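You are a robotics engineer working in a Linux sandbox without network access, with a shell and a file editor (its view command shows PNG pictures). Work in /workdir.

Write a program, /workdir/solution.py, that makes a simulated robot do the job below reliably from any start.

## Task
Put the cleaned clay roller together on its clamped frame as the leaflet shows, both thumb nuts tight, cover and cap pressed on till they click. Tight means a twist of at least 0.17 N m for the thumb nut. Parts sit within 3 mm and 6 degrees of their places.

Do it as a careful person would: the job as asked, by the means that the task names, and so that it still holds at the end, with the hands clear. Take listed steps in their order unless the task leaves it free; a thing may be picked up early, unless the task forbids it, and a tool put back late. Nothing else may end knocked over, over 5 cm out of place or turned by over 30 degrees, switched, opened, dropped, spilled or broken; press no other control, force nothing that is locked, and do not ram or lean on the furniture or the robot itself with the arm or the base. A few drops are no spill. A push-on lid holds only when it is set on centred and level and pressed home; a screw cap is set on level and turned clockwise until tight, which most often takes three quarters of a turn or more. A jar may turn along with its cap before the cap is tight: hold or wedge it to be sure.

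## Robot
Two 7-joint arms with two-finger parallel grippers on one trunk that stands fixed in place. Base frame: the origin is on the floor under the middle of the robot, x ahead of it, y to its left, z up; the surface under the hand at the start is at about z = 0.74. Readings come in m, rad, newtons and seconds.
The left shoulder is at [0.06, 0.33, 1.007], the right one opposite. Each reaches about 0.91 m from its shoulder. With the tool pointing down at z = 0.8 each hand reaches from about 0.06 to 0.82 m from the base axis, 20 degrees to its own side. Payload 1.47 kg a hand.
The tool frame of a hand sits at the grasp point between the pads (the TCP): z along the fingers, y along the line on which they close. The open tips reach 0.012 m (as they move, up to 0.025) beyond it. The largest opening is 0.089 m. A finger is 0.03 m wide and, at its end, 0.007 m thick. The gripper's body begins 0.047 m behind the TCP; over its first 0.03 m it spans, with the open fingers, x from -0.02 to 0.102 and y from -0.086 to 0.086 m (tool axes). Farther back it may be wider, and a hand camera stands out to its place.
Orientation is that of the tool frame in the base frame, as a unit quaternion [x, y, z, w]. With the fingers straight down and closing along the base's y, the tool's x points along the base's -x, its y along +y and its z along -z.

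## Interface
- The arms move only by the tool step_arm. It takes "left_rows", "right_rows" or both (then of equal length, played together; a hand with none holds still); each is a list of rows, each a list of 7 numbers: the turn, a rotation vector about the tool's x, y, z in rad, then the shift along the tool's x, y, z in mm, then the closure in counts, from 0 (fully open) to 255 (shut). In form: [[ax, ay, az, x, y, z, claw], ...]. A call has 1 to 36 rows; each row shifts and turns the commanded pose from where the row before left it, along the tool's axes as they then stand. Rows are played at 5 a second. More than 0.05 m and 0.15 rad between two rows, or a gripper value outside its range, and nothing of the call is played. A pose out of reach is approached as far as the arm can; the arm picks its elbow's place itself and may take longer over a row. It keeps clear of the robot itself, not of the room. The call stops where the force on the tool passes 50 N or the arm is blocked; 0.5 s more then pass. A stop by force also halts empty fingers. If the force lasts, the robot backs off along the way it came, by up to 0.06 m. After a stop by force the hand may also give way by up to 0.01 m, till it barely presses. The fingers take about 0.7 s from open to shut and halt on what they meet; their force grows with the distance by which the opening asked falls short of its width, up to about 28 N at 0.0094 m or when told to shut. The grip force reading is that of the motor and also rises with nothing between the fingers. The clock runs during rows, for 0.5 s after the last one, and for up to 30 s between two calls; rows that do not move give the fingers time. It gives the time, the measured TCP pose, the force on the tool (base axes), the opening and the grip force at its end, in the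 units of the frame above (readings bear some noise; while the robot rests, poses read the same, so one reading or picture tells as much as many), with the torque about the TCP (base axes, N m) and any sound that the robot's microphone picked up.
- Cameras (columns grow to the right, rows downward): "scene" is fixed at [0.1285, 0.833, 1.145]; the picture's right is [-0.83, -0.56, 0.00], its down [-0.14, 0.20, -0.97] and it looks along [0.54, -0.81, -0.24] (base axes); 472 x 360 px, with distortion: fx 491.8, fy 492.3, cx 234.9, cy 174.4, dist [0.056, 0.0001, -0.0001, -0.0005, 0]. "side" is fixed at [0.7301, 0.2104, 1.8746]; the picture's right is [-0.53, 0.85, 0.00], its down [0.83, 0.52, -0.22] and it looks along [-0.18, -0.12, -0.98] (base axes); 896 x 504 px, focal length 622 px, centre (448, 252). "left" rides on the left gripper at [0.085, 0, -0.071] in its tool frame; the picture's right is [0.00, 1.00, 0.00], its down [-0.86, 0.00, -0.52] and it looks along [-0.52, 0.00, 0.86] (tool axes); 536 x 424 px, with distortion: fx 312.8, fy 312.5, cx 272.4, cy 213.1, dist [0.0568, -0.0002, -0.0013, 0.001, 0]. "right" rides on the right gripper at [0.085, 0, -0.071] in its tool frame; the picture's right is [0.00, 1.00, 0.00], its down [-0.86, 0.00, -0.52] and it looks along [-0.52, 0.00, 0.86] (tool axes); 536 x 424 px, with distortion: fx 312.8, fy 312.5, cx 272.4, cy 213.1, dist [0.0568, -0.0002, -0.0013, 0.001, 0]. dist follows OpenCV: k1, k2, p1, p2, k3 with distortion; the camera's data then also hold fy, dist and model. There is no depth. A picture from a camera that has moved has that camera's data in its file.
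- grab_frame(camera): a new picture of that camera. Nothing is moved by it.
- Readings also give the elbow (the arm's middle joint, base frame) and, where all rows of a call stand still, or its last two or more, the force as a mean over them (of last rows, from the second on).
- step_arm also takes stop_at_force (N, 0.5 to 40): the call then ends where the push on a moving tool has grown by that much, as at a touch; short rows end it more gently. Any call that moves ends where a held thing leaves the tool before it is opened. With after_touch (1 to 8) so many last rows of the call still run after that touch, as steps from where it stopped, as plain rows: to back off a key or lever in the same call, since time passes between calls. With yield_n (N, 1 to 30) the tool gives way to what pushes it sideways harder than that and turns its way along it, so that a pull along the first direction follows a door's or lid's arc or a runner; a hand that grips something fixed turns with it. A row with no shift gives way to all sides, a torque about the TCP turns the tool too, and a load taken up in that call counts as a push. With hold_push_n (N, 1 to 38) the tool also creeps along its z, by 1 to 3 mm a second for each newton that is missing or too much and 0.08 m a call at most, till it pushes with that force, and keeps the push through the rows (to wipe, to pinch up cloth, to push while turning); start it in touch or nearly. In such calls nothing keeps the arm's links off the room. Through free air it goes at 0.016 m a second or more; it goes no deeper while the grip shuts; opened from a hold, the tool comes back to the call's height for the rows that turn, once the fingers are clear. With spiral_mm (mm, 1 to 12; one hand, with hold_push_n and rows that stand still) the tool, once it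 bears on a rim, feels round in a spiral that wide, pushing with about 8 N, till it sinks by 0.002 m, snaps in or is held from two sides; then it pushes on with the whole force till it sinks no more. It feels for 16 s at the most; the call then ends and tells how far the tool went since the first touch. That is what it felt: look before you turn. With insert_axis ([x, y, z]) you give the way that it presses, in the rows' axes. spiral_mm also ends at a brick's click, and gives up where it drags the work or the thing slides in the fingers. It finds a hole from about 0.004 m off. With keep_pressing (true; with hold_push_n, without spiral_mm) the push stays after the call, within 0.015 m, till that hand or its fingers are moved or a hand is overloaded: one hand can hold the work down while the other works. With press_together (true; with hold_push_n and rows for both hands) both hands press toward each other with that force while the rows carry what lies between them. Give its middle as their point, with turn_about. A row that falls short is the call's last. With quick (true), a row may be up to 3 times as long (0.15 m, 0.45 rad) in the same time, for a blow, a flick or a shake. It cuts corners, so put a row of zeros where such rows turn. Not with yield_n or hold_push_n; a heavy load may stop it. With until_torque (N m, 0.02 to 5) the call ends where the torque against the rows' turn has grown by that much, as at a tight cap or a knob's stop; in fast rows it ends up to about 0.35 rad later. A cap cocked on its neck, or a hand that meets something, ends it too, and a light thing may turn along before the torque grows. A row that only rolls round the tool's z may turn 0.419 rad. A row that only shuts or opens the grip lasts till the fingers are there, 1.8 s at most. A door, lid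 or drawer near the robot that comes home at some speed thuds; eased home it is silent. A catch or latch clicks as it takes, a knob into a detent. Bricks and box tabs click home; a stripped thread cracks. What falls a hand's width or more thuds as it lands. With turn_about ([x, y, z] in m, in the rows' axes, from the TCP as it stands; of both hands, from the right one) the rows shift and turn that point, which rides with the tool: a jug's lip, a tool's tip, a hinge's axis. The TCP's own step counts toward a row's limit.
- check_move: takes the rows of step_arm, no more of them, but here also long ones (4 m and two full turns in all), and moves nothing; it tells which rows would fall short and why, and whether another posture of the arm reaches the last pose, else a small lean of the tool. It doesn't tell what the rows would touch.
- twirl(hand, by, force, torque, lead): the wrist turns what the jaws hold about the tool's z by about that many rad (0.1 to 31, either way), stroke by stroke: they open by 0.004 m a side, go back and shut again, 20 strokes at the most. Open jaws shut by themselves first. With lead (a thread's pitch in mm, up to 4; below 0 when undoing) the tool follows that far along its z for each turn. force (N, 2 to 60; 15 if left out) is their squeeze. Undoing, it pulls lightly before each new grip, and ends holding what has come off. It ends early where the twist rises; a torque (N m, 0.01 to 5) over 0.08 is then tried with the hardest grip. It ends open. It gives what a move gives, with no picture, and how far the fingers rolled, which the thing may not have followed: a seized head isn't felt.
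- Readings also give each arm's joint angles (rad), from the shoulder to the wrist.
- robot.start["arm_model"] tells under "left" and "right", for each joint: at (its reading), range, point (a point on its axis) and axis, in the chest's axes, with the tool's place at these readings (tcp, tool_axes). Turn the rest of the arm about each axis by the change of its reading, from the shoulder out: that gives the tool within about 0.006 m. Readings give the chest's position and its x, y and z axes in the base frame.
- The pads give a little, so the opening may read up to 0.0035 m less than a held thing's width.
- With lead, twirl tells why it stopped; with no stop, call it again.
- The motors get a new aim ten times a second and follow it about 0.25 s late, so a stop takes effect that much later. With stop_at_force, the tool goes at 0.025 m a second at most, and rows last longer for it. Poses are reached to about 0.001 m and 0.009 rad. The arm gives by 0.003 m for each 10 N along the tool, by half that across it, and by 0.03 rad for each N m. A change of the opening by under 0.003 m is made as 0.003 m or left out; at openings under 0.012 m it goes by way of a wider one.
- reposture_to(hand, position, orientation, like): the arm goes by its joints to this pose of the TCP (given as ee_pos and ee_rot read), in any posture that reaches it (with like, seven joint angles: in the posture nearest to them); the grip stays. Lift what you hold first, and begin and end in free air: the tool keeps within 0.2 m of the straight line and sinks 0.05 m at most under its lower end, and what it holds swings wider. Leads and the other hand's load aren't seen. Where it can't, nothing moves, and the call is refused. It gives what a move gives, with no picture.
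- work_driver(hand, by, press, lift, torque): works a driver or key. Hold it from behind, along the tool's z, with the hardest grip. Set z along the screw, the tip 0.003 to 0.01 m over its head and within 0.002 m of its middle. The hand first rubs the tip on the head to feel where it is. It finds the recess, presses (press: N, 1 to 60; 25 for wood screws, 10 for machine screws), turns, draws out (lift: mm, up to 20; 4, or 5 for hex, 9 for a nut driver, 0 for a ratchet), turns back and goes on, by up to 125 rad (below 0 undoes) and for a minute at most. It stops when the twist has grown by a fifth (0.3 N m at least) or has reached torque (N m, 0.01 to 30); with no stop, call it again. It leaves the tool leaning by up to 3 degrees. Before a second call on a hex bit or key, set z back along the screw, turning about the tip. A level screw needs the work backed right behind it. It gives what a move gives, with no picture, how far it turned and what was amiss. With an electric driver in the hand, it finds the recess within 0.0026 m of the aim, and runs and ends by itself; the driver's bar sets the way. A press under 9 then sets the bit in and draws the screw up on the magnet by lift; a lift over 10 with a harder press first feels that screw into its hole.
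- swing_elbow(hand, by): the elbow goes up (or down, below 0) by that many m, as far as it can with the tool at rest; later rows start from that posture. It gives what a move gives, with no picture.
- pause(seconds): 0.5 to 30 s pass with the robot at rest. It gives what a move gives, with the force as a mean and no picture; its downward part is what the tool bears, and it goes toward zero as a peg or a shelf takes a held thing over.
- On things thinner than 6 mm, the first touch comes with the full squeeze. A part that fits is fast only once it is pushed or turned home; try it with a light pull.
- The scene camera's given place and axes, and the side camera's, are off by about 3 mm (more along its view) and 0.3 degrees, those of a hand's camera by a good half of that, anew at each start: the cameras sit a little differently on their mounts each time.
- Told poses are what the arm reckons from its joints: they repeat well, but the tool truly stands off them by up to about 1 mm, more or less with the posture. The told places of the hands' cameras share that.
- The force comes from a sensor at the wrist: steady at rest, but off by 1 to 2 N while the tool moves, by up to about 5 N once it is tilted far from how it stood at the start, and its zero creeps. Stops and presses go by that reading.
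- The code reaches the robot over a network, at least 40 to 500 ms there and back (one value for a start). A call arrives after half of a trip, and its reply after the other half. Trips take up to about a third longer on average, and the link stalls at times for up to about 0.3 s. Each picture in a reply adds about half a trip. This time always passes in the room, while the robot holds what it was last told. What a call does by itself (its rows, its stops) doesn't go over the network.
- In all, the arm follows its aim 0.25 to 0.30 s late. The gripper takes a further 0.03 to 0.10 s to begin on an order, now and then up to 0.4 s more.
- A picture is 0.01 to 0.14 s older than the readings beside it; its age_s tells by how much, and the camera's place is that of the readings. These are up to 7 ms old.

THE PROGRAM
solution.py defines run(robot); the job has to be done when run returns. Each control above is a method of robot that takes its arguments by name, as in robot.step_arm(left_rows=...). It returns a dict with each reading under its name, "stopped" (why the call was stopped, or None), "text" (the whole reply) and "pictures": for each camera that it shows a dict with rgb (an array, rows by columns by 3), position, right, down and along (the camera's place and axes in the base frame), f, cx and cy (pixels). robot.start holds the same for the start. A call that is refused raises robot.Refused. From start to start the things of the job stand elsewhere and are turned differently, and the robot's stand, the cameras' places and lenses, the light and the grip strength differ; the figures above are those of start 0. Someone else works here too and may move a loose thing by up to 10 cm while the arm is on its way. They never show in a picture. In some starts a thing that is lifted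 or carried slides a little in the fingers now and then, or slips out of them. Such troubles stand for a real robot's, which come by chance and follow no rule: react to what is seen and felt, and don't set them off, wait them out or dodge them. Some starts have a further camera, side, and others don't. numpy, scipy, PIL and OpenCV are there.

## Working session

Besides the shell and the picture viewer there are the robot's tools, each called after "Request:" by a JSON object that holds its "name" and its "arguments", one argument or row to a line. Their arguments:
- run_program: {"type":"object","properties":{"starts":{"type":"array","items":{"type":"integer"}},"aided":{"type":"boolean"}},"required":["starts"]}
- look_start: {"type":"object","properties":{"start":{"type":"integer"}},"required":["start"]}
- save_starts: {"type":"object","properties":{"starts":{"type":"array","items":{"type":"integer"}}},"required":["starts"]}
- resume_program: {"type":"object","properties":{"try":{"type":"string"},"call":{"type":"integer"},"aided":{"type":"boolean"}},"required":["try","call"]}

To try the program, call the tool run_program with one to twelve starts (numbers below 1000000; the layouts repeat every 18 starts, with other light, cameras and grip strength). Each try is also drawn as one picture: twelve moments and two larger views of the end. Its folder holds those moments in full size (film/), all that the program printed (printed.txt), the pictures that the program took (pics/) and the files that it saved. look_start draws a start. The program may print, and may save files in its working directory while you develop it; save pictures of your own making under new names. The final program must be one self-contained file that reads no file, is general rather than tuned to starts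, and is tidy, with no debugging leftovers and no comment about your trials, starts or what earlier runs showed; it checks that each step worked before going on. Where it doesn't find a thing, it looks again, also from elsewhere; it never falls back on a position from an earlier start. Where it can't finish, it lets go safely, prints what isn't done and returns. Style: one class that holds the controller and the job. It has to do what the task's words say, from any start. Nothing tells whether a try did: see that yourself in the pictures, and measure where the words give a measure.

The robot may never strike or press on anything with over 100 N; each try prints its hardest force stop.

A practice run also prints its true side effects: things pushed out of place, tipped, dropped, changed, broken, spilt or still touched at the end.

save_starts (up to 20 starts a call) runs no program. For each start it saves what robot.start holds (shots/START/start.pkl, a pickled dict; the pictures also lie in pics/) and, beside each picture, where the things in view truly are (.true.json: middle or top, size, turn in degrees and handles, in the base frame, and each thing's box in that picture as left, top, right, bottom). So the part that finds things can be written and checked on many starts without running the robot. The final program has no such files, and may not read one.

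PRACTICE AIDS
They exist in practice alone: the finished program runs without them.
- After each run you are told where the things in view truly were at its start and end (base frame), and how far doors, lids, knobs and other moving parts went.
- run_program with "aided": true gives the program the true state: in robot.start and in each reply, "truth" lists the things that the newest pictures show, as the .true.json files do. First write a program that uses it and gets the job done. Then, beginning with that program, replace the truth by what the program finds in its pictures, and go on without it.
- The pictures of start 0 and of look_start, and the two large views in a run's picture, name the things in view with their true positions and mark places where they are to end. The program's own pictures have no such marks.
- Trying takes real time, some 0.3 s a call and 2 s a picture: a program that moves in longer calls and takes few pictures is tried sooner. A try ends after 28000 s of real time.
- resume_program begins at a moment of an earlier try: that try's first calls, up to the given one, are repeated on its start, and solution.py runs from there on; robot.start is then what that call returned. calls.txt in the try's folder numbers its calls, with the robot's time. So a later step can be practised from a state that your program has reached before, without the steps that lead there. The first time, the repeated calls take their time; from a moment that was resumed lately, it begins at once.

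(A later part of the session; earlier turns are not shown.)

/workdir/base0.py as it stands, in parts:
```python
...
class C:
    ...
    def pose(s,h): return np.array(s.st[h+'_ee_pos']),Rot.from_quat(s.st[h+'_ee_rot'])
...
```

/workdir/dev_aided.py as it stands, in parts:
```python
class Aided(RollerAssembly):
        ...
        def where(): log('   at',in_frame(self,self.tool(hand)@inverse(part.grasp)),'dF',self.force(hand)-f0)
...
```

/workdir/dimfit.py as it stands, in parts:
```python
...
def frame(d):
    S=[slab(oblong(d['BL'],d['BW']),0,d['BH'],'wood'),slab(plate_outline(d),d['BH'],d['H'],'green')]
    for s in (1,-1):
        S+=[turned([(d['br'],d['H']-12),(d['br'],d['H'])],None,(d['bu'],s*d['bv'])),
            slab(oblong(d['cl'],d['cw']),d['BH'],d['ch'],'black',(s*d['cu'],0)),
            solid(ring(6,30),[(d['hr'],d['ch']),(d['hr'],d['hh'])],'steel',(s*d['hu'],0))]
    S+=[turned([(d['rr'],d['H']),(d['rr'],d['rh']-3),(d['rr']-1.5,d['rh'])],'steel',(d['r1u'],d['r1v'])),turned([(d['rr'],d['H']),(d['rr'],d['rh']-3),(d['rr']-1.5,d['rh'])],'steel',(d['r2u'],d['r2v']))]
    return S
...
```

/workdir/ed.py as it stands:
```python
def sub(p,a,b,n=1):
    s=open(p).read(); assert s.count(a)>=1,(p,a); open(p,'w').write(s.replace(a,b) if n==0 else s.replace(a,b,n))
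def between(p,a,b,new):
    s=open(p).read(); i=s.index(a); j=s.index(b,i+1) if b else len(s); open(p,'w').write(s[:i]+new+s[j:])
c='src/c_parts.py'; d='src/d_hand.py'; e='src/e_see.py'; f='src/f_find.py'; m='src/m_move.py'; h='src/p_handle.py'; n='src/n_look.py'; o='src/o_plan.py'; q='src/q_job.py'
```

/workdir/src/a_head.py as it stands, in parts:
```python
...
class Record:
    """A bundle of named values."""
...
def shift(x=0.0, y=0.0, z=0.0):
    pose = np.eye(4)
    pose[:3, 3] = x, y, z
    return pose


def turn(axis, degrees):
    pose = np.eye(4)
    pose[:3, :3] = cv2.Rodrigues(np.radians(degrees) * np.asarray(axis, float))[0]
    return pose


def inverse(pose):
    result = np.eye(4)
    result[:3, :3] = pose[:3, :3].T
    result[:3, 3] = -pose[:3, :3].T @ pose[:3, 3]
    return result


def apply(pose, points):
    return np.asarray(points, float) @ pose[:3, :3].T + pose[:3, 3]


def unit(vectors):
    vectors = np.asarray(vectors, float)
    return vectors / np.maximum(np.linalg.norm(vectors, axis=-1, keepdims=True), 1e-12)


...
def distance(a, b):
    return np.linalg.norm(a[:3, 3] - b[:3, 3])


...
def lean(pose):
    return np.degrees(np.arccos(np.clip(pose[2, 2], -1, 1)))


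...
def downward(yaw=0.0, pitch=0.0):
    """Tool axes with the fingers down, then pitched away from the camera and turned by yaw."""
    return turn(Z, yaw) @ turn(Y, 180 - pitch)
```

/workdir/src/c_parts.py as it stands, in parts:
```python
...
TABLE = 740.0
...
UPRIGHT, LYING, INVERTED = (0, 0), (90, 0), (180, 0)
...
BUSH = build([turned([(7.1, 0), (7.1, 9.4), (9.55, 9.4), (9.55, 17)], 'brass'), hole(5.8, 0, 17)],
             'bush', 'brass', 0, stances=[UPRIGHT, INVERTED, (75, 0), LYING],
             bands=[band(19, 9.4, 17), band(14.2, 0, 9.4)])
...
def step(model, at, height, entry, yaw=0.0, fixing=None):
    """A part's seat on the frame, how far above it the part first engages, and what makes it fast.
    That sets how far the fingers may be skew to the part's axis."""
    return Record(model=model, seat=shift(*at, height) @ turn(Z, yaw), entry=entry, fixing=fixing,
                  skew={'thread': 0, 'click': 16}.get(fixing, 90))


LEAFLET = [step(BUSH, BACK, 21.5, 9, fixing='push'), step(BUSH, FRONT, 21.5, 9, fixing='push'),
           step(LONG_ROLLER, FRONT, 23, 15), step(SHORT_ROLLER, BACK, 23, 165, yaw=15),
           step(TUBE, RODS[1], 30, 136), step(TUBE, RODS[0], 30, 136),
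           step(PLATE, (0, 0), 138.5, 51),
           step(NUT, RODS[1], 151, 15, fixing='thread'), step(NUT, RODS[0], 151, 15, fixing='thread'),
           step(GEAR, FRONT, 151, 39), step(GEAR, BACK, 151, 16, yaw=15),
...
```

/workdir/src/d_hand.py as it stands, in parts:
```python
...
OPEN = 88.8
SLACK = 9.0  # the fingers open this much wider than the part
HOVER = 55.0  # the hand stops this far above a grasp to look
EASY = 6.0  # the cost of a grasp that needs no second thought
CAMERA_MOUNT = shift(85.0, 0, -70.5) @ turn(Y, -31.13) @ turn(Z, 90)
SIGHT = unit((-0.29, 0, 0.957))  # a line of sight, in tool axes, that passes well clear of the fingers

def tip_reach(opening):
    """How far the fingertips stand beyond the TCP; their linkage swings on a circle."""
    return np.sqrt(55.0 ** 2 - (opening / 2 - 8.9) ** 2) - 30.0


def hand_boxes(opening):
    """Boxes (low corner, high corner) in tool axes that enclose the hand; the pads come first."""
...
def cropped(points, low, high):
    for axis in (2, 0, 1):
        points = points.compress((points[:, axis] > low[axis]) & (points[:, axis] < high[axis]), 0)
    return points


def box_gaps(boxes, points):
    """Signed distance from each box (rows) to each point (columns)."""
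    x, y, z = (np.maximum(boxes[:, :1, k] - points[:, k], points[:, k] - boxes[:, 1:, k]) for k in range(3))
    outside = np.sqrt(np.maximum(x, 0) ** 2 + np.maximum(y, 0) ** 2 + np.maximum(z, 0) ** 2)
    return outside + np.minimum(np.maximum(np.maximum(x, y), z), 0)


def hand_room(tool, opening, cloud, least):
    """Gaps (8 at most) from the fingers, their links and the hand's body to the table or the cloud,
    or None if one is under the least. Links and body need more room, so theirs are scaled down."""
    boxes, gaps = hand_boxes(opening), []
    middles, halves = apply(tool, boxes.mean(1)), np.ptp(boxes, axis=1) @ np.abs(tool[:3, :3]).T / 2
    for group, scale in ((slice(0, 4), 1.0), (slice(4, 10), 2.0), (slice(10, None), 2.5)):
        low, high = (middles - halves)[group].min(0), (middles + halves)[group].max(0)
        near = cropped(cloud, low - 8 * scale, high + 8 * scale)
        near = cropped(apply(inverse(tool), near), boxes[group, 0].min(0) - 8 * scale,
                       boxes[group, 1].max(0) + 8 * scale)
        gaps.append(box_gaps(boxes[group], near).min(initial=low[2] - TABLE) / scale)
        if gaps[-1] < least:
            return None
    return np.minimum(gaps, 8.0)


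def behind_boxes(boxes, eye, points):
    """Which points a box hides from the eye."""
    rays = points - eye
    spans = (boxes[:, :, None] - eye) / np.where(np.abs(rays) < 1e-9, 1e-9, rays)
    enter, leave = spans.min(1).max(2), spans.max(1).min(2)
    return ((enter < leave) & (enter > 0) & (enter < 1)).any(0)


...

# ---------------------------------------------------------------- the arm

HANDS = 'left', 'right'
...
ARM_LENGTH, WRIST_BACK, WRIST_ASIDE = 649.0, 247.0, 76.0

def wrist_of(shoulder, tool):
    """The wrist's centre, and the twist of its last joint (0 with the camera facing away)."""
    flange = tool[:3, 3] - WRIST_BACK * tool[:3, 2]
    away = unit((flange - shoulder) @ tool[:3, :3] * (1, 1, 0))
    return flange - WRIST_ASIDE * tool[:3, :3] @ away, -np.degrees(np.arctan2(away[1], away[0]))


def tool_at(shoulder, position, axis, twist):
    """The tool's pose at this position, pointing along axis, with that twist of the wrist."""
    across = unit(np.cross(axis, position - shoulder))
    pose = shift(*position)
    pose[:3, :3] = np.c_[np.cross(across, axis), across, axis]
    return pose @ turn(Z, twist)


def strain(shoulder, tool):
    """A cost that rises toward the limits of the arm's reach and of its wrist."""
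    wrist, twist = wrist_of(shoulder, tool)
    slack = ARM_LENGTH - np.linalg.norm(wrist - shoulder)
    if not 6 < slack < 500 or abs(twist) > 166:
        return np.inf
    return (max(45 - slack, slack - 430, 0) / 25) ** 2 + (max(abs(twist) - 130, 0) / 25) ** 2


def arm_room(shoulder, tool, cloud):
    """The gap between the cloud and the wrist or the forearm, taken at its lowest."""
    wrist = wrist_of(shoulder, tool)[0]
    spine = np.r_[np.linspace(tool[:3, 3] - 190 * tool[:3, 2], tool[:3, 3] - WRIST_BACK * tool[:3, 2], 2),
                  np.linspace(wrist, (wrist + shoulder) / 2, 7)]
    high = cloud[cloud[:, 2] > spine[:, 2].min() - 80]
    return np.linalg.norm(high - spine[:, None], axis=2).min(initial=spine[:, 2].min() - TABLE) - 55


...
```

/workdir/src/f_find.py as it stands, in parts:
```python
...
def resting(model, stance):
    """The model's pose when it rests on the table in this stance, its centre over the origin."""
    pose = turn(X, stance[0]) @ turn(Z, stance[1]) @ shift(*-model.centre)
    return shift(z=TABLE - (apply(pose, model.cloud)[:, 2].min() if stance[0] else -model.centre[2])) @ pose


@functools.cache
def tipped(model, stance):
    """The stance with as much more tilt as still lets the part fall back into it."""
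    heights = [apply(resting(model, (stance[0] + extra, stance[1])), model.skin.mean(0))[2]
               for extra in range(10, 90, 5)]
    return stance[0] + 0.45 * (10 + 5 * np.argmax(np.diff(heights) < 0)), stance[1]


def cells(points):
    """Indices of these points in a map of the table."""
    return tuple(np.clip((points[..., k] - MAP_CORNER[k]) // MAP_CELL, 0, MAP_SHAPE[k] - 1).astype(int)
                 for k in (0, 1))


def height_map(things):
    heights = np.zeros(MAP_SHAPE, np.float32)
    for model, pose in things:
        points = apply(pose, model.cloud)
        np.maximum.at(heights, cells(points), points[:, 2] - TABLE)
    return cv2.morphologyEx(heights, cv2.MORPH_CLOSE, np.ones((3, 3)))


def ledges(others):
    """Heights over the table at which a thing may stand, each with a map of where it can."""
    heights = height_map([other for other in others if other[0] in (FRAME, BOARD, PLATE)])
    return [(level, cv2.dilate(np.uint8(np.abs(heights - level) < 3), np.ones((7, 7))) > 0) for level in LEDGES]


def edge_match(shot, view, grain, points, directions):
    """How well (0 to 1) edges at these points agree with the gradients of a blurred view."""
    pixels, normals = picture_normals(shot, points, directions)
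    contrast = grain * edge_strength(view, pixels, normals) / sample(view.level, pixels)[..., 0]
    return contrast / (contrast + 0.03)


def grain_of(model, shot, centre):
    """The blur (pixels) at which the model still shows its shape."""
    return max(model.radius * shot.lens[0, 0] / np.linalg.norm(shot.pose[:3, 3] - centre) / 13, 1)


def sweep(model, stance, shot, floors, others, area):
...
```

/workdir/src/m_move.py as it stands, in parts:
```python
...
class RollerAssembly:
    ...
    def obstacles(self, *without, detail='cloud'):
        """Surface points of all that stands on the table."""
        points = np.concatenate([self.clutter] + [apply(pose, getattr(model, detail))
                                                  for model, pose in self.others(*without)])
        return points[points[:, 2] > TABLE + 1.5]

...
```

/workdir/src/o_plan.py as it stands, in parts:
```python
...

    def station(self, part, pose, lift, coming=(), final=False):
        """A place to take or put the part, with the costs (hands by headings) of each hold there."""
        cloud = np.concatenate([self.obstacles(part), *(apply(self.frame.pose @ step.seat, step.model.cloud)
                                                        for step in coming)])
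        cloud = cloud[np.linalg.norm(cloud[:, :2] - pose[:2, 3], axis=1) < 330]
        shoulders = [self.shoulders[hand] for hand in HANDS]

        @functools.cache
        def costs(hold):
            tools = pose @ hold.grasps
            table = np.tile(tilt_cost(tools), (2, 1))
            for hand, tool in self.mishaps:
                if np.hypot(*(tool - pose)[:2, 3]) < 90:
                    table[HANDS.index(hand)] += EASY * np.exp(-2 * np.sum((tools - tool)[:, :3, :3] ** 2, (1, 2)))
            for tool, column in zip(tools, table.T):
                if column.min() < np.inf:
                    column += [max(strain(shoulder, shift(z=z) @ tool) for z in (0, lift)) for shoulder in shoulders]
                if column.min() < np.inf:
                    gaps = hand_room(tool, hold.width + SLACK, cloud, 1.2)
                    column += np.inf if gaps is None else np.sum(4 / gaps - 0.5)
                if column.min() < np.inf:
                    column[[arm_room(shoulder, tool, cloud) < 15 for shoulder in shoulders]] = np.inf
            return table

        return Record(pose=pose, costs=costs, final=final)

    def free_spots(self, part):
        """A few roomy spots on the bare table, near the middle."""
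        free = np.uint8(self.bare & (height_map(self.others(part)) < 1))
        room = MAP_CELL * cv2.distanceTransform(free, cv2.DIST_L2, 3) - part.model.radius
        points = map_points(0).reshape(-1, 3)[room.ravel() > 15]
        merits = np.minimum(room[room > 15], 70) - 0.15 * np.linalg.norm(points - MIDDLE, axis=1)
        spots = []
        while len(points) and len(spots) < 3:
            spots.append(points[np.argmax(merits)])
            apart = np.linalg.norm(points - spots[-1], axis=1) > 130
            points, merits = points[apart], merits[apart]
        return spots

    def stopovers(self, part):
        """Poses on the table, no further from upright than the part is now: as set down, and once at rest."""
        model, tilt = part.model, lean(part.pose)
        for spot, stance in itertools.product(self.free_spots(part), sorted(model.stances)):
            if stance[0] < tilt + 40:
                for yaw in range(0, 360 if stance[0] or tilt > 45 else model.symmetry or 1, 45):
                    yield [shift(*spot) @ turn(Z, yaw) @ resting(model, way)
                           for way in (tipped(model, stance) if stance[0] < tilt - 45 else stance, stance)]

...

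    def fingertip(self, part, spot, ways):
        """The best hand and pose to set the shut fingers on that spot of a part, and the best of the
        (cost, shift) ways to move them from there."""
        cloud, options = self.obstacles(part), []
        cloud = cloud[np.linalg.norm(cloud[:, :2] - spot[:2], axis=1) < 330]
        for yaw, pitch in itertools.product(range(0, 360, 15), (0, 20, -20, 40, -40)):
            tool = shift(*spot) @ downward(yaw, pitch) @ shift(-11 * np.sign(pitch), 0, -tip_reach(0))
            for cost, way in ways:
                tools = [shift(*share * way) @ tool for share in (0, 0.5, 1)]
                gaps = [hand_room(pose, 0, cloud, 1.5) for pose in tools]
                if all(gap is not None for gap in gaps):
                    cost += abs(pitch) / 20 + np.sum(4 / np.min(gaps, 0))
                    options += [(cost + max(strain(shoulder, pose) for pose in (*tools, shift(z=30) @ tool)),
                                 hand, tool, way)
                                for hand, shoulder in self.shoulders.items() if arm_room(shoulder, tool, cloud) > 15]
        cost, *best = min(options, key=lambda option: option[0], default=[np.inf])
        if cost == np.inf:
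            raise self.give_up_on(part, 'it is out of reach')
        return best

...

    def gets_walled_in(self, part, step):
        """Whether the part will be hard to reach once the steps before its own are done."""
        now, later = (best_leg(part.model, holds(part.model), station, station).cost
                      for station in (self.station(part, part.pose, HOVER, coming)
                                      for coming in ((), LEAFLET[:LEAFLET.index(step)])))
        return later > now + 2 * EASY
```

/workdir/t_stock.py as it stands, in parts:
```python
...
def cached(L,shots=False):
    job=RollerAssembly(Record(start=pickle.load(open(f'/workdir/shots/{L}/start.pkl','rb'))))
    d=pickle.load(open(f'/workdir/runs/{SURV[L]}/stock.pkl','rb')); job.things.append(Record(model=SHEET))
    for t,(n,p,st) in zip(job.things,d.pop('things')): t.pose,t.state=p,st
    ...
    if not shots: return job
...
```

```bash
cd /workdir && cat > /tmp/e1.py <<'EOF'
from ed import *
sub(d,"""SLACK = 9.0  # the fingers open this much wider than the part
""","""SLACK, SNUG = 9.0, 5.0  # the fingers open this much wider than the part, or at least that much
""")
sub(d,"""EASY = 6.0  # the cost of a grasp that needs no second thought
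""","""EASY, REGRASP = 7.0, 4.0  # the cost of a grasp that needs no second thought, and of setting a part down again
""")
between(d,"def hand_room(","def behind_boxes",'''def table_room(tools, opening):
    """Gaps (8 at most) from the fingers, their links and the hand's body to the table, each by its scale."""
    boxes, up = hand_boxes(opening), tools[..., 2, :3]
    gaps = tools[..., 2, 3:] - TABLE + up @ boxes.mean(1).T - np.abs(up) @ np.ptp(boxes, axis=1).T / 2
    return np.stack([gaps[..., group].min(-1, initial=8 * scale) / scale for group, scale in HAND_GROUPS], -1)


def hand_room(tool, opening, cloud, least):
    """The same gaps, to the table or the cloud; None if one is under the least."""
    boxes, gaps = hand_boxes(opening), table_room(tool, opening)
    middles, halves = apply(tool, boxes.mean(1)), np.ptp(boxes, axis=1) @ np.abs(tool[:3, :3]).T / 2
    for index, (group, scale) in enumerate(HAND_GROUPS):
        if gaps.min() >= least:
            near = cropped(cloud, (middles - halves)[group].min(0) - 8 * scale,
                           (middles + halves)[group].max(0) + 8 * scale)
            near = cropped(apply(inverse(tool), near), boxes[group, 0].min(0) - 8 * scale,
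                           boxes[group, 1].max(0) + 8 * scale)
            gaps[index] = box_gaps(boxes[group], near).min(initial=gaps[index] * scale) / scale
    return gaps if gaps.min() >= least else None


def crowding(gaps):
    """A cost that rises as the hand's gaps narrow."""
    return np.sum(np.where(gaps < 1.2, np.inf, 4 / np.maximum(gaps, 1.2) - 0.5), -1)


''')
sub(d,"""SIGHT = unit(""","""HAND_GROUPS = (slice(0, 4), 1.0), (slice(4, 10), 2.0), (slice(10, None), 2.5)  # boxes, and the room they need
SIGHT = unit(""")
between(d,"@functools.cache\ndef holds","# ---------------------------------------------------------------- the arm",'''@functools.cache
def holds(model):
    """The ways to hold this part: their widths, costs and skews, and for each the tool's poses (in the part's axes)
    that its symmetry makes alike. A hold far from the part's axis is wholly skew, since a push would tip the part."""
    period, found = model.symmetry or 15, []
    alike = np.array([turn(Z, spin) for spin in range(0, 360, period)])
    for rank, stretch in enumerate(model.bands):
        spine = np.linspace((*stretch.at, stretch.bottom), (*stretch.at, stretch.top), 30)
        tip, length, boxes = tip_reach(stretch.width), stretch.top - stretch.bottom, hand_boxes(stretch.width + 4)
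        axes = np.array([shift(*spine.mean(0)) @ turn(Z, spin) for spin in stretch.spins or range(0, period, 15)])
        for pitch, aside, depth in itertools.product(range(-165, 181, 15), (0, -5, 5, -10, 10),
                                                     (0, 1.25, 2.5, 4, 6, 9, 12)):
            grasps = axes @ downward(0, pitch) @ shift(-aside, 0, depth - tip)
            x, _, z = apply(inverse(grasps[0]), spine).T
            contact = length * np.mean(np.clip((tip - z - 0.5) / 2.5, 0, 1) * np.clip((15 - np.abs(x)) / 3, 0, 1))
            if contact > 2.5:
                cost = rank + (aside / 10) ** 2 + 2.5 * max(min(length - 1.75, 14) / contact - 1, 0) + 0.02 * depth
                skew = abs(pitch) + abs(aside) / 10 if abs(stretch.at[0]) < 10 else 180
                clear = [box_gaps(boxes, apply(inverse(grasp), model.cloud)).min() > 1.2
                         for grasp in grasps[:None if period == 360 else 1]]
                found += [(stretch.width, cost, skew, alike @ grasp) for grasp in grasps[np.resize(clear, len(grasps))]]
    return Record(**dict(zip(('widths', 'costs', 'skews', 'grasps'), map(np.array, zip(*found)))))


def tilt_cost(tools):
    """A cost that rises as the fingers leave the vertical, or close along a slope."""
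    slope, tilt = np.abs(tools[..., 2, 1]), np.degrees(np.arccos(np.clip(-tools[..., 2, 2], -1, 1)))
    return np.where((tilt < 66) & (slope < 0.35), 0.25 * (tilt / 15) ** 1.5 + 20 * slope ** 2, np.inf)


def best_leg(source, target):
    """The cheapest hand and hold to take a part from one station to another."""
    while True:
        costs = source.costs + target.costs
        side, hold = np.unravel_index(np.argmin(costs), costs.shape)
        rough = [station for station in (target, source) if hold not in station.grasps]
        if not rough or costs[side, hold] == np.inf:
            return Record(cost=costs[side, hold], side=side, hold=hold)
        rough[0].work_out(hold)


def link(start, levels, seat):
    """Gives the start and each stopover the station to go on to, on a lower level, and the cost of the way ahead."""
    targets, options = [seat], [seat.costs]
    for level in (*levels, [start]):
        least, choice = np.min(options, 0), np.argmin(options, 0)
        for stop in level:
            costs = stop.rest.costs + least
            stop.following, stop.ahead = targets[choice.flat[np.argmin(costs)]], costs.min()
        targets += level
        options += [stop.costs + stop.ahead + stop.toll for stop in level]


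''')
between(d,"def wrist_of","def tool_at",'''def wrist_of(shoulder, tools):
    """The wrist's centre, and the twist of its last joint (0 with the camera facing away)."""
    axes = tools[..., :3, :3]
    flange = tools[..., :3, 3] - WRIST_BACK * axes[..., 2]
    away = unit(np.einsum('...i,...ij', flange - shoulder, axes) * (1, 1, 0))
    return (flange - WRIST_ASIDE * np.einsum('...ij,...j', axes, away),
            -np.degrees(np.arctan2(away[..., 1], away[..., 0])))


''')
between(d,"def strain","def arm_room",'''def strain(shoulder, tools):
    """A cost that rises toward the limits of the arm's reach and of its wrist."""
    wrist, twist = wrist_of(shoulder, tools)
    slack = ARM_LENGTH - np.linalg.norm(wrist - shoulder, axis=-1)
    excess = np.maximum([45 - slack, slack - 430, np.abs(twist) - 130], 0)
    return np.where((slack > 6) & (slack < 500) & (np.abs(twist) < 166), np.sum((excess / 25) ** 2, 0), np.inf)


''')
between(f,"@functools.cache\ndef tipped","def cells",'''@functools.cache
def set_downs(model):
    """(toll, stance as set down, stance at rest): a part may be let go tipped, as long as it falls back."""
    found = [(0, stance, stance) for stance in model.stances]
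    for tilt, side in sorted({(tilt, side) for tilt, own in model.stances for _, side in model.stances
                              if tilt == 0 or tilt < 180 and side == own}):
        heights = [apply(resting(model, (tilt + extra, side)), model.skin.mean(0))[2] for extra in range(6, 90, 3)]
        brink = 6 + 3 * np.argmax(np.diff(heights) < 0)
        found += [(4 * share ** 2, (tilt + share * brink, side), (tilt, side)) for share in (0.35, 0.55, 0.75)]
    return found


''')
between(o,"    def station(","    def free_spots",'''    def station(self, model, pose, cloud, step=None):
        """A place to take or put a part, or its seat in that step, with the cost of each hold (columns) for
        either hand. A cost is rough, and blind to the cloud, until it is worked out, which also settles the grasp."""
        ways, shoulders = holds(model), [self.shoulders[hand] for hand in HANDS]
        lift, openings = (step.entry + 20, ways.widths + SNUG) if step else (HOVER, ways.widths + SLACK)
        nearby = functools.cache(lambda: cloud[np.linalg.norm(cloud[:, :2] - pose[:2, 3], axis=1) < 330])

        def arm_costs(tools):
            costs = np.array([np.maximum(strain(shoulder, tools), strain(shoulder, shift(z=lift) @ tools))
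                              for shoulder in shoulders]) + tilt_cost(tools)
            for hand, tool in self.mishaps:
                if np.hypot(*(tool - pose)[:2, 3]) < 90:
                    costs[HANDS.index(hand)] += EASY * np.exp(-2 * np.sum((tools - tool)[:, :3, :3] ** 2, (1, 2)))
            return costs

        def work_out(hold):
            tools = pose @ ways.grasps[hold]
            costs = arm_costs(tools) + ways.costs[hold] / 2
            for tool, column in zip(tools, costs.T):
                gaps = hand_room(tool, openings[hold], nearby(), 1.2) if column.min() < np.inf else None
                column += np.inf if gaps is None else [
                    crowding(gaps) if arm_room(shoulder, tool, nearby()) > 15 else np.inf for shoulder in shoulders]
            station.costs[:, hold], station.grasps[hold] = costs.min(1), ways.grasps[hold, costs.argmin(1)]

        tools = pose @ ways.grasps
        rough = np.full((2, *tools.shape[:2]), np.inf)
        for opening in set(openings):
            chosen = ((openings == opening) & (ways.skews <= (step.skew if step else 360)))[:, None]
            chosen = chosen & (tilt_cost(tools) < np.inf)
            rough[:, chosen] = arm_costs(tools[chosen]) + crowding(table_room(tools[chosen], opening)) + 0.3
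        station = Record(pose=pose, costs=rough.min(2) + ways.costs / 2, grasps={}, work_out=work_out, toll=0, ahead=0)
        station.rest = station
        return station

''')
between(o,"    def stopovers(","    def fingertip",'''    def stopovers(self, part, cloud):
        """Stations on the bare table that leave the part no further from upright, in levels by their stance."""
        model, tilt, levels = part.model, lean(part.pose), {}

        @functools.cache
        def station(spot, yaw, stance):
            return self.station(model, shift(*spot) @ turn(Z, yaw) @ resting(model, stance), cloud)

        for spot, (toll, down, rest) in itertools.product(map(tuple, self.free_spots(part)), set_downs(model)):
            if down[0] < tilt + (-30 if toll else 25):
                for yaw in range(0, 360 if down[0] else model.symmetry or 1, 45):
                    stop = station(spot, yaw, down)
                    stop.rest, stop.toll = station(spot, yaw, rest), REGRASP + toll
                    levels.setdefault(rest[0], []).append(stop)
        return [levels[key] for key in sorted(levels)]

    def plan(self, part, step, direct=True):
        """The first leg of the part's cheapest way to its seat, by stopovers if need be. None if there is no way."""
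        model, cloud = part.model, self.obstacles(part)
        start = self.station(model, part.pose, cloud)
        seat = self.station(model, self.frame.pose @ step.seat, cloud, step)
        levels = [] if direct and best_leg(start, seat).cost < EASY else self.stopovers(part, cloud)
        while True:
            link(start, levels, seat, direct)
            if start.ahead == np.inf:
                return None
            route = [start]
            while route[-1] is not seat:
                route.append(route[-1].following)
            legs = [best_leg(stop.rest, stop.following) for stop in route[:-1]]
            if sum(leg.cost + stop.toll for leg, stop in zip(legs, route)) < start.ahead + 0.5:
                break
        side, hold, target = legs[0].side, legs[0].hold, route[1]
        grasp = start.grasps[hold][side]
        return Record(hand=HANDS[side], width=holds(model).widths[hold], grasp=grasp, cost=start.ahead,
                      target=target.pose @ target.grasps[hold][side] @ inverse(grasp), rest=target.rest.pose,
                      final=target is seat, route=route)

''')
between(o,"    def gets_walled_in",None,'''    def gets_walled_in(self, part, step):
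        """Whether the part will be hard to reach once the steps before its own are done."""
        clouds = [self.obstacles(part), *(apply(self.frame.pose @ earlier.seat, earlier.model.cloud)
                                          for earlier in LEAFLET[:LEAFLET.index(step)])]
        now, later = (self.station(part.model, part.pose, cloud) for cloud in (clouds[0], np.concatenate(clouds)))
        return best_leg(later, later).cost > best_leg(now, now).cost + 2 * EASY
''')
between(d,"def link(","# ---------------------------------------------------------------- the arm",'''def link(start, levels, seat, direct):
    """Gives the start and each stopover the station to go on to, on a lower level, and the cost of the way ahead."""
    targets, options = [seat], [seat.costs]
    for level in (*levels, [start]):
        if start in level and not direct:
            options[0] = seat.costs + np.inf
        least, choice = np.min(options, 0), np.argmin(options, 0)
        for stop in level:
            costs = stop.rest.costs + least
            stop.following, stop.ahead = targets[choice.flat[np.argmin(costs)]], costs.min()
        targets += level
        options += [stop.costs + stop.ahead + stop.toll for stop in level]


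''')
sub(o,"cost += abs(pitch) / 20 + np.sum(4 / np.min(gaps, 0))","cost += abs(pitch) / 20 + crowding(np.min(gaps, 0))")
EOF
PYTHONPATH=.:$PYTHONPATH python3 /tmp/e1.py && cat > plantest.py <<'EOF'
from t_stock import *
def fresh(L):
    job=cached(L)
    for t in job.things:
        t.state={'loose':'seen'}.get(t.state,t.state)
    return job
def describe(job,part,p):
    tl=[round(180-lean(q@p.grasp)) for q in (part.pose,p.target)]
    g=p.grasp; tip=apply(g,(0,0,tip_reach(p.width)))
    hold=int(np.argmin([np.abs(gs-g).sum((1,2)).min() for gs in holds(part.model).grasps]))
    return f'{p.hand[0]}{p.cost:.1f}(h{holds(part.model).costs[hold]:.1f})'+(f't{tl[0]}/{tl[1]}' if max(tl)>3 else '')
if __name__=='__main__':
  for L in map(int,sys.argv[1:]):
    job=fresh(L); out=[]; t0=time.time()
    for st in LEAFLET:
        for t in job.things:
            if t.model is st.model and t.state=='seen' and job.gets_walled_in(t,st):
                p=job.plan(t,st,False); t.pose=p.rest; out.append(f'EARLY {t.model.name} {p.cost:.1f}')
    out.append(f'[{time.time()-t0:.0f}s]')
    for st in LEAFLET:
        seat=job.frame.pose@st.seat; c=[t for t in job.things if t.model is st.model and t.state=='seen']
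        if not c:
            t=[t for t in job.things if t.model is st.model and t.state=='lost'][0]; out.append('-'); t.pose=seat; t.state='fixed'; continue
        part=min(c,key=lambda t:distance(t.pose,seat)); txt=st.model.name.split()[-1][:4]+':'
        if L==7 and st is LEAFLET[1]: part.pose=shift(*part.pose[:2,3],0)@resting(BUSH,INVERTED)
        for k in range(4):
            t1=time.time(); p=job.plan(part,st)
            if not p: txt+='NONE'; break
            txt+=describe(job,part,p)+(f'[{time.time()-t1:.0f}s]' if time.time()-t1>4 else '')
            part.pose=p.target if p.final else p.rest
            if p.final: break
            txt+=f'>({p.target[0,3]:.0f},{p.target[1,3]:.0f},l{lean(p.target):.0f})'
        out.append(txt); part.pose=seat; part.state='fixed'
    print(L,*out,round(time.time()-t0),flush=True)
EOF
export OMP_NUM_THREADS=1; timeout 500 python3 plantest.py 0 8 7
```

```text
0 [29s] bush:r6.6(h3.0)t30/30 bush:l4.1(h1.1) roll:l0.3(h0.3) roll:l5.3(h2.6)t15/15 tube:l0.7(h0.1) tube:l0.6(h0.1) plat:r11.8(h4.2)t15/15>(456,226,l0)l1.3(h0.7) nut:l0.6(h0.1) nut:l0.6(h0.1) gear:l0.3(h0.3) gear:r0.9(h0.5) cove:r0.5(h0.2) cran:r4.4(h3.0) cap:r1.6(h0.7) 35
8 [4s] bush:r2.6(h0.8) bush:l3.7(h0.3) roll:l0.3(h0.3) roll:l3.6(h1.3) tube:l0.6(h0.1) tube:l0.6(h0.1) plat:r1.0(h0.1)t11/15 nut:l8.4(h1.6)>(422,-8,l0)l0.6(h0.1) nut:l2.8(h0.1) gear:l0.3(h0.3) gear:l0.9(h0.5) cove:l0.5(h0.2) cran:r3.3(h2.0) cap:l2.2(h1.0) 12
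7 [2s] bush:l2.5(h0.8) bush:l25.5(h3.3)t15/57>(342,-116,l108)l13.7(h0.3)t15/57>(342,-122,l18)l3.7(h0.3) roll:l0.3(h0.3) roll:r1.5(h0.5)t15/15 tube:l0.6(h0.1) tube:l0.6(h0.1) plat:r1.3(h0.7) nut:r0.6(h0.1) nut:r0.6(h0.1) gear:r0.3(h0.3) gear:r0.9(h0.5) cove:r0.5(h0.2) cran:r3.3(h2.0) cap:r1.6(h0.7) 9
```

```bash
cd /workdir && export OMP_NUM_THREADS=1; (timeout 550 python3 plantest.py 1 2 3 4 5 6 9 > /tmp/p1.txt &  timeout 550 python3 plantest.py 10 11 12 13 14 15 16 17 > /tmp/p2.txt; wait); cat /tmp/p1.txt /tmp/p2.txt
```

```text
1 [27s] bush:l4.6(h1.0) bush:l3.8(h0.3) roll:l0.3(h0.3) roll:l3.6(h1.3) tube:l0.6(h0.1) tube:l0.6(h0.1) plat:l3.3(h1.4)t14/0 nut:l0.6(h0.1) nut:r6.3(h0.6)>(410,2,l0)l0.6(h0.1) gear:l0.3(h0.3) gear:r1.5(h0.5) cove:l1.6(h0.4) cran:r3.3(h2.0) cap:l1.6(h0.7) 33
2 [1s] bush:l3.2(h1.0) bush:l3.8(h0.3) roll:l0.7(h0.2)t15/15 roll:l5.3(h2.6)t15/15 tube:l1.1(h0.1)t15/15 tube:l1.1(h0.1)t15/15 plat:r5.8(h2.3)t30/30 nut:l0.6(h0.1) nut:l0.6(h0.1) gear:r2.5(h2.0)t15/15 gear:r2.6(h2.0)t15/15 cove:l0.7(h0.2) cran:l3.3(h2.0) cap:r3.2(h1.6)t15/15 5
3 [2s] bush:r4.3(h1.8)t15/15 bush:l3.8(h0.3) roll:l0.7(h0.2)t15/15 roll:l5.8(h0.2)t60/60 tube:l1.2(h0.1)t15/15 tube:l1.1(h0.1)t15/15 plat:r2.5(h0.7) nut:l10.7(h1.4)t30/30>(458,16,l0)l2.3(h0.1) nut:l1.7(h0.1) gear:r0.3(h0.3) gear:r1.3(h0.5) cove:r0.5(h0.2) cran:r3.3(h2.0) cap:r1.6(h0.7) 8
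4 [2s] bush:l2.5(h1.0) bush:l3.7(h0.3) roll:l0.3(h0.3) roll:l5.3(h2.6)t15/15 tube:l0.7(h0.1) tube:l0.6(h0.1) plat:r1.5(h0.7) nut:l0.6(h0.1) nut:l0.6(h0.1) gear:r0.3(h0.3) gear:r0.9(h0.5) cove:l0.4(h0.2) cran:r3.3(h2.0) cap:r1.5(h0.7) 7
5 [2s] bush:l2.5(h0.8) bush:l3.7(h0.3) roll:l0.3(h0.3) roll:r3.1(h1.3)t15/15 tube:l0.6(h0.1) tube:l0.6(h0.1) plat:r0.6(h0.2)t8/0 nut:l0.6(h0.1) nut:r0.6(h0.1) gear:l0.3(h0.3) gear:r0.9(h0.5) cove:r3.8(h2.4) cran:r3.3(h2.0) cap:r1.6(h0.7) 7
6 [2s] bush:l3.2(h0.8) bush:l3.7(h0.3) roll:l0.3(h0.3) roll:r3.1(h1.2)t30/30 tube:l0.6(h0.1) tube:l0.6(h0.1) plat:r1.3(h0.7) nut:r0.6(h0.1) nut:r0.6(h0.1) gear:r0.3(h0.3) gear:l0.9(h0.5) cove:r0.5(h0.2) cran:r3.3(h2.0) cap:l1.6(h0.7) 6
9 [5s] bush:l5.6(h2.2)t15/15 bush:l3.7(h0.3) roll:l0.3(h0.3) roll:l2.2(h1.3) tube:l0.6(h0.1) tube:l0.6(h0.1) plat:r1.3(h0.7) nut:r1.3(h0.1) nut:l0.6(h0.1) gear:l0.3(h0.3) gear:l0.9(h0.5) cove:l0.8(h0.2) cran:l3.3(h2.0) cap:l1.5(h0.7) 9
10 EARLY cap 13.1 [26s] bush:r2.5(h1.0) bush:l4.1(h0.3) roll:l0.4(h0.3) roll:l6.1(h2.3)t15/15 tube:l1.1(h0.1)t15/15 tube:l0.7(h0.1) plat:r2.4(h0.1)t22/15 nut:l8.0(h0.8)t15/15>(452,14,l0)l0.8(h0.1) nut:l0.6(h0.1) gear:r1.1(h0.5) gear:l2.6(h2.0)t15/15 cove:r1.4(h0.3)t15/15 cran:r3.8(h2.0) cap:r2.1(h0.7) 31
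11 [5s] bush:l3.6(h1.8)t15/15 bush:l7.4(h1.1) roll:l0.3(h0.3) roll:l5.3(h2.6)t15/15 tube:l0.9(h0.1) tube:l0.6(h0.1) plat:l4.5(h1.1)t30/30 nut:l0.6(h0.1) nut:l0.6(h0.1) gear:r3.1(h2.0)t15/15 gear:l0.9(h0.5) cove:l0.6(h0.2) cran:l3.2(h2.0) cap:l2.0(h0.7) 10
12 [2s] bush:r2.4(h0.8) bush:l3.7(h0.3) roll:l0.3(h0.3) roll:r1.5(h0.5)t15/15 tube:l0.6(h0.1) tube:l0.6(h0.1) plat:r1.8(h0.7) nut:r0.7(h0.1) nut:r0.8(h0.1) gear:l1.0(h0.5) gear:l0.9(h0.5) cove:l0.5(h0.2) cran:l3.3(h2.0) cap:l1.6(h0.7) 4
13 [2s] bush:l2.5(h0.8) bush:l3.9(h0.3) roll:l0.3(h0.3) roll:l2.5(h1.3) tube:l0.6(h0.1) tube:l0.6(h0.1) plat:r2.0(h0.1)t15/15 nut:l7.7(h0.8)t15/15>(444,-128,l0)l0.6(h0.1) nut:l0.6(h0.1) gear:l0.3(h0.3) gear:l0.9(h0.5) cove:l0.7(h0.2) cran:r4.9(h2.3) cap:l1.5(h0.7) 5
14 [2s] bush:l3.2(h1.8)t15/15 bush:l3.8(h0.3) roll:l0.7(h0.2)t15/15 roll:l5.3(h2.6)t15/15 tube:l1.1(h0.1)t15/15 tube:l1.1(h0.1)t15/15 plat:r5.8(h2.3)t30/30 nut:l1.2(h0.1) nut:l0.6(h0.1) gear:l0.4(h0.3) gear:l1.6(h0.5) cove:r1.3(h0.3)t15/15 cran:l3.3(h2.0) cap:l1.6(h0.7) 7
15 [7s] bush:l9.5(h1.1)>(428,76,l0)r2.4(h0.8) bush:l3.7(h0.3) roll:l0.7(h0.2)t15/15 roll:l5.8(h0.2)t60/60 tube:l1.1(h0.1)t15/15 tube:l0.7(h0.1) plat:r2.8(h0.7) nut:r7.8(h0.8)t15/15>(428,76,l0)r0.6(h0.1) nut:r0.6(h0.1) gear:r0.3(h0.3) gear:r0.9(h0.5) cove:r0.5(h0.2) cran:r3.5(h2.0) cap:r1.6(h0.7) 15
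16 [2s] bush:r2.5(h0.8) bush:l5.4(h1.7)t30/30 roll:r0.7(h0.2)t15/15 roll:r3.9(h2.1)t15/15 tube:l2.5(h0.5)t30/30 tube:l1.1(h0.1)t15/15 plat:r2.5(h0.7) nut:r7.7(h0.8)t15/15>(432,-34,l0)r0.6(h0.1) nut:r0.6(h0.1) gear:r0.3(h0.3) gear:r0.9(h0.5) cove:r0.6(h0.2) cran:r3.2(h2.0) cap:r1.5(h0.7) 6
17 EARLY cover 10.5 [3s] bush:l3.1(h1.8)t15/15 bush:l3.8(h0.3) roll:l0.3(h0.3) roll:l5.3(h2.6)t15/15 tube:l1.1(h0.1)t15/15 tube:l0.6(h0.1) plat:r5.8(h2.3)t30/30 nut:l2.9(h0.1) nut:l0.6(h0.1) gear:r2.9(h2.1)t15/15 gear:r2.6(h2.0)t15/15 cove:l0.7(h0.2) cran:l3.3(h2.0) cap:l1.5(h0.7) 7
```

```bash
cd /workdir && cat > t_rec.py <<'EOF'
from plantest import *
L=int(sys.argv[1]); job=fresh(L); rng=np.random.default_rng(L); only=list(map(int,sys.argv[2:]))
for k,st in enumerate(LEAFLET):
    seat=job.frame.pose@st.seat; part=[t for t in job.things if t.model is st.model and t.state!='fixed'][0]; m=st.model
    for stance in (m.stances if not only or k in only else ()):
        if stance==UPRIGHT: continue
        out=[]
        for rep in range(3):
            while True:
                xy=rng.uniform((300,-450),(720,450)); part.pose=shift(*xy)@turn(Z,rng.uniform(0,360))@resting(m,stance)@turn(Z,0 if m.symmetry in(0,360) else rng.uniform(0,90))
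                ob=job.obstacles(part,detail='coarse'); pts=apply(part.pose,m.coarse)
                if np.linalg.norm(pts[:,None,:2]-ob[None,::3,:2],axis=2).min()>12: break
            part.state='certain'; t1=time.time(); p=job.plan(part,st)
            out.append((f'{describe(job,part,p)}'+''.join(f'>{lean(s.pose):.0f}' for s in p.route[1:-1]) if p else f'NONE{xy.round()}')+f'[{time.time()-t1:.0f}s]')
        print(k,m.name,stance,*out,flush=True)
    part.pose=seat; part.state='fixed'
EOF
export OMP_NUM_THREADS=1; (timeout 550 python3 t_rec.py 8 > /tmp/p1.txt 2>&1 &  timeout 550 python3 t_rec.py 3 > /tmp/p2.txt 2>&1; wait); cat /tmp/p1.txt /tmp/p2.txt
```

```text
0 bush (180, 0) l24.6(h4.1)t15/57>108>18[3s] r24.6(h4.1)t15/57>108>18[3s] r24.6(h4.1)t15/57>108>18[2s]
0 bush (75, 0) l9.5(h3.7)t15/60[2s] r9.4(h3.7)t15/60[2s] l10.7(h3.7)t15/60[2s]
0 bush (90, 0) l12.4(h1.1)t60/12>18[2s] l12.7(h0.3)t15/57>18[2s] r12.3(h0.3)t15/57>18[2s]
1 bush (180, 0) r25.6(h3.3)t15/57>108>18[3s] l25.9(h4.1)t15/57>108>18[3s] l25.9(h4.1)t15/57>108>18[3s]
1 bush (75, 0) r11.7(h0.3)t0/57>18[2s] l14.9(h0.3)>75[2s] l9.0(h1.4)t15/60[1s]
1 bush (90, 0) r13.6(h0.3)t15/57>18[2s] r13.6(h0.3)t15/57>18[2s] l13.8(h0.3)t0/15>75[2s]
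2 long roller (90, 0) r4.6(h0.5)t30/60[1s] l6.4(h2.2)t31/60[0s] r6.0(h1.5)t30/60[0s]
3 short roller (90, 0) r8.7(h2.2)t31/60[1s] r25.6(h0.1)t10/15>90[0s] r6.4(h1.2)t30/60[0s]
4 spacer tube (90, 0) l17.2(h0.9)t15/15>90[2s] r7.7(h1.9)t30/60[1s] r7.7(h1.9)t30/60[1s]
5 spacer tube (90, 0) r7.4(h1.9)t30/60[1s] r13.0(h0.1)>90[1s] r10.5(h3.2)t60/30[1s]
7 thumb nut (180, 0) r28.2(h6.0)t45/22>112>21[2s] r28.2(h6.0)t45/22>112>21[2s] l28.2(h6.0)t45/22>112>21[2s]
7 thumb nut (90, 0) r10.8(h0.6)t15/54>21[1s] r10.8(h0.6)t15/54>21[1s] l10.8(h0.6)t15/54>21[1s]
7 thumb nut (50, 0) l8.1(h0.5)t5/31>14[1s] r8.1(h0.4)t20/16>14[1s] r8.1(h0.5)t5/31>14[1s]
8 thumb nut (180, 0) r28.2(h6.0)t45/22>112>21[2s] l28.2(h6.0)t45/23>112>21[2s] r28.2(h6.0)t45/23>112>21[2s]
8 thumb nut (90, 0) l10.8(h1.5)t60/9>21[1s] r10.8(h0.6)t15/54>21[1s] r10.8(h0.6)t15/54>21[1s]
8 thumb nut (50, 0) r8.1(h0.4)t20/16>14[1s] l8.1(h0.5)t5/31>14[1s] l8.1(h0.5)t5/31>14[1s]
9 gear (180, 0) l19.9(h1.5)t45/16>119>47[2s] l19.9(h1.5)t45/16>119>47[2s] r19.9(h1.7)t15/46>119>47[1s]
9 gear (119, 0) l20.1(h1.1)t13/13>119>47[1s] r20.3(h1.1)t13/13>119>47[1s] l12.8(h2.1)t59/13>47[1s]
10 gear (180, 0) l19.9(h1.5)t45/16>119>47[2s] l19.9(h1.5)t45/16>119>47[2s] r19.9(h1.5)t45/16>119>47[2s]
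10 gear (119, 0) l19.7(h1.1)t12/13>119>47[1s] r15.7(h2.0)t14/59>47[1s] r15.5(h2.0)t14/59>47[1s]
11 cover (180, 0) l18.9(h2.5)t30/60>90>23[4s] l18.9(h2.5)t30/60>90>23[1s] r18.9(h2.5)t30/60>90>23[1s]
11 cover (90, 90) r9.2(h1.3)t30/41>19[1s] l9.5(h1.2)t15/34>40[3s] r8.9(h1.3)t15/45>30[1s]
11 cover (90, 270) r9.2(h1.3)t30/41>19[1s] l9.2(h1.3)t30/41>19[1s] l9.2(h1.3)t30/41>19[1s]
11 cover (90, 0) l7.8(h0.1)t30/37>23[1s] r7.8(h0.1)t30/37>23[1s] l7.6(h0.1)t15/39>36[2s]
11 cover (90, 180) r7.8(h0.1)t30/37>23[1s] l8.5(h0.1)t0/40>50[3s] l9.3(h0.1)t0/54>36[1s]
12 crank (90, 0) l12.2(h1.1)t15/62>13[12s] l16.3(h1.1)t15/64>27[2s] l12.2(h1.1)t15/62>13[2s]
12 crank (90, 180) l12.2(h1.1)t15/62>13[2s] r12.2(h1.1)t15/62>13[2s] l12.2(h1.1)t15/62>13[2s]
13 cap (180, 0) r25.0(h2.0)t60/8>112>34[2s] l25.0(h2.0)t60/7>112>34[2s] l25.0(h2.0)t60/8>112>34[2s]
13 cap (90, 0) r12.4(h1.3)t0/56>34[1s] l12.4(h1.3)t0/56>34[1s] r12.4(h1.3)t0/56>34[1s]
0 bush (180, 0) l24.4(h4.1)t15/63>102>18[3s] r24.3(h3.3)t15/57>108>18[2s] l24.4(h4.1)t15/63>102>18[3s]
0 bush (75, 0) r9.4(h3.7)t15/60[2s] r9.4(h3.7)t15/60[2s] r11.2(h1.7)t45/18>12[2s]
0 bush (90, 0) r12.1(h0.3)t15/57>18[2s] l13.9(h0.3)t15/58>18[2s] l12.6(h0.3)t15/64>12[2s]
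1 bush (180, 0) r25.4(h3.3)t15/57>108>18[3s] l25.6(h4.1)t15/63>102>18[3s] r25.6(h4.1)t15/63>102>18[3s]
1 bush (75, 0) r12.5(h1.1)t45/12>18[2s] l10.0(h1.4)t15/60[2s] l12.0(h1.1)t0/57>18[2s]
1 bush (90, 0) l13.8(h1.1)t60/12>18[2s] l13.8(h0.3)t0/15>75[2s] r13.5(h0.3)t15/57>18[2s]
2 long roller (90, 0) r6.2(h2.2)t30/60[1s] r5.4(h1.2)t30/60[0s] r6.3(h2.2)t30/60[0s]
3 short roller (90, 0) l6.1(h1.2)t30/60[1s] l7.0(h1.2)t30/60[0s] NONE[ 418. -144.][0s]
4 spacer tube (90, 0) r7.7(h1.9)t30/60[2s] r7.7(h1.9)t30/60[1s] l7.7(h1.9)t30/60[1s]
5 spacer tube (90, 0) l7.4(h1.9)t30/60[1s] l7.4(h1.9)t30/60[1s] l7.4(h1.9)t30/60[1s]
7 thumb nut (180, 0) l30.0(h6.0)t45/22>112>21[2s] l30.0(h6.0)t45/22>112>21[2s] r30.0(h6.0)t45/22>112>21[2s]
7 thumb nut (90, 0) l12.6(h0.6)t15/54>21[1s] l12.6(h0.6)t15/54>21[1s] l12.6(h0.6)t15/54>21[1s]
7 thumb nut (50, 0) r10.2(h0.5)t5/31>14[1s] l9.9(h0.5)t5/31>14[1s] r9.9(h0.4)t20/16>14[1s]
8 thumb nut (180, 0) r28.2(h6.0)t45/22>112>21[2s] l28.2(h6.0)t45/22>112>21[2s] l28.2(h6.0)t45/22>112>21[2s]
8 thumb nut (90, 0) r10.8(h0.6)t15/54>21[1s] l10.8(h0.6)t15/54>21[1s] r10.8(h0.6)t15/54>21[1s]
8 thumb nut (50, 0) l8.1(h0.5)t5/31>14[1s] l8.1(h0.5)t5/31>14[1s] r12.4(h0.1)t10/10>50>14[6s]
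9 gear (180, 0) l19.9(h1.5)t45/16>119>47[2s] r19.9(h1.5)t45/16>119>47[1s] l19.9(h1.5)t45/16>119>47[1s]
9 gear (119, 0) r20.9(h1.3)t14/13>119>47[1s] r12.2(h1.3)t29/43>47[1s] r22.1(h1.1)t20/13>119>47[1s]
10 gear (180, 0) r20.1(h1.5)t45/16>119>47[1s] l20.1(h1.5)t45/16>119>47[1s] l20.1(h1.5)t45/16>119>47[1s]
10 gear (119, 0) r19.5(h1.1)t11/13>119>47[1s] r13.8(h2.0)t16/58>47[1s] r14.6(h1.3)t17/58>47[1s]
11 cover (180, 0) l18.9(h2.5)t30/60>90>23[4s] l18.9(h2.5)t30/60>90>23[2s] l18.9(h2.5)t30/60>90>23[1s]
11 cover (90, 90) r9.3(h1.3)t30/41>19[1s] l9.3(h1.3)t30/41>19[1s] r9.3(h1.3)t30/41>19[1s]
11 cover (90, 270) l9.3(h1.3)t30/41>19[1s] r10.4(h1.1)t45/26>19[1s] l9.3(h1.4)t45/26>19[1s]
11 cover (90, 0) l7.9(h0.1)t30/37>23[1s] l7.9(h0.1)t30/37>23[1s] l7.9(h0.1)t30/37>23[1s]
11 cover (90, 180) l7.9(h0.1)t30/37>23[1s] l7.9(h0.1)t30/37>23[1s] r7.9(h0.1)t30/37>23[1s]
12 crank (90, 0) l12.9(h1.1)t15/62>13[12s] r12.2(h1.1)t15/62>13[2s] r12.2(h1.1)t15/62>13[2s]
12 crank (90, 180) l12.2(h1.1)t15/62>13[2s] l12.2(h1.1)t15/62>13[2s] r12.2(h1.1)t15/62>13[2s]
13 cap (180, 0) l25.0(h2.0)t60/8>112>34[2s] r25.0(h2.0)t60/8>112>34[1s] r25.0(h2.0)t60/8>112>34[2s]
13 cap (90, 0) l12.4(h1.3)t0/56>34[1s] l13.5(h2.5)t60/5>25[1s] l12.4(h1.3)t0/56>34[1s]
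```

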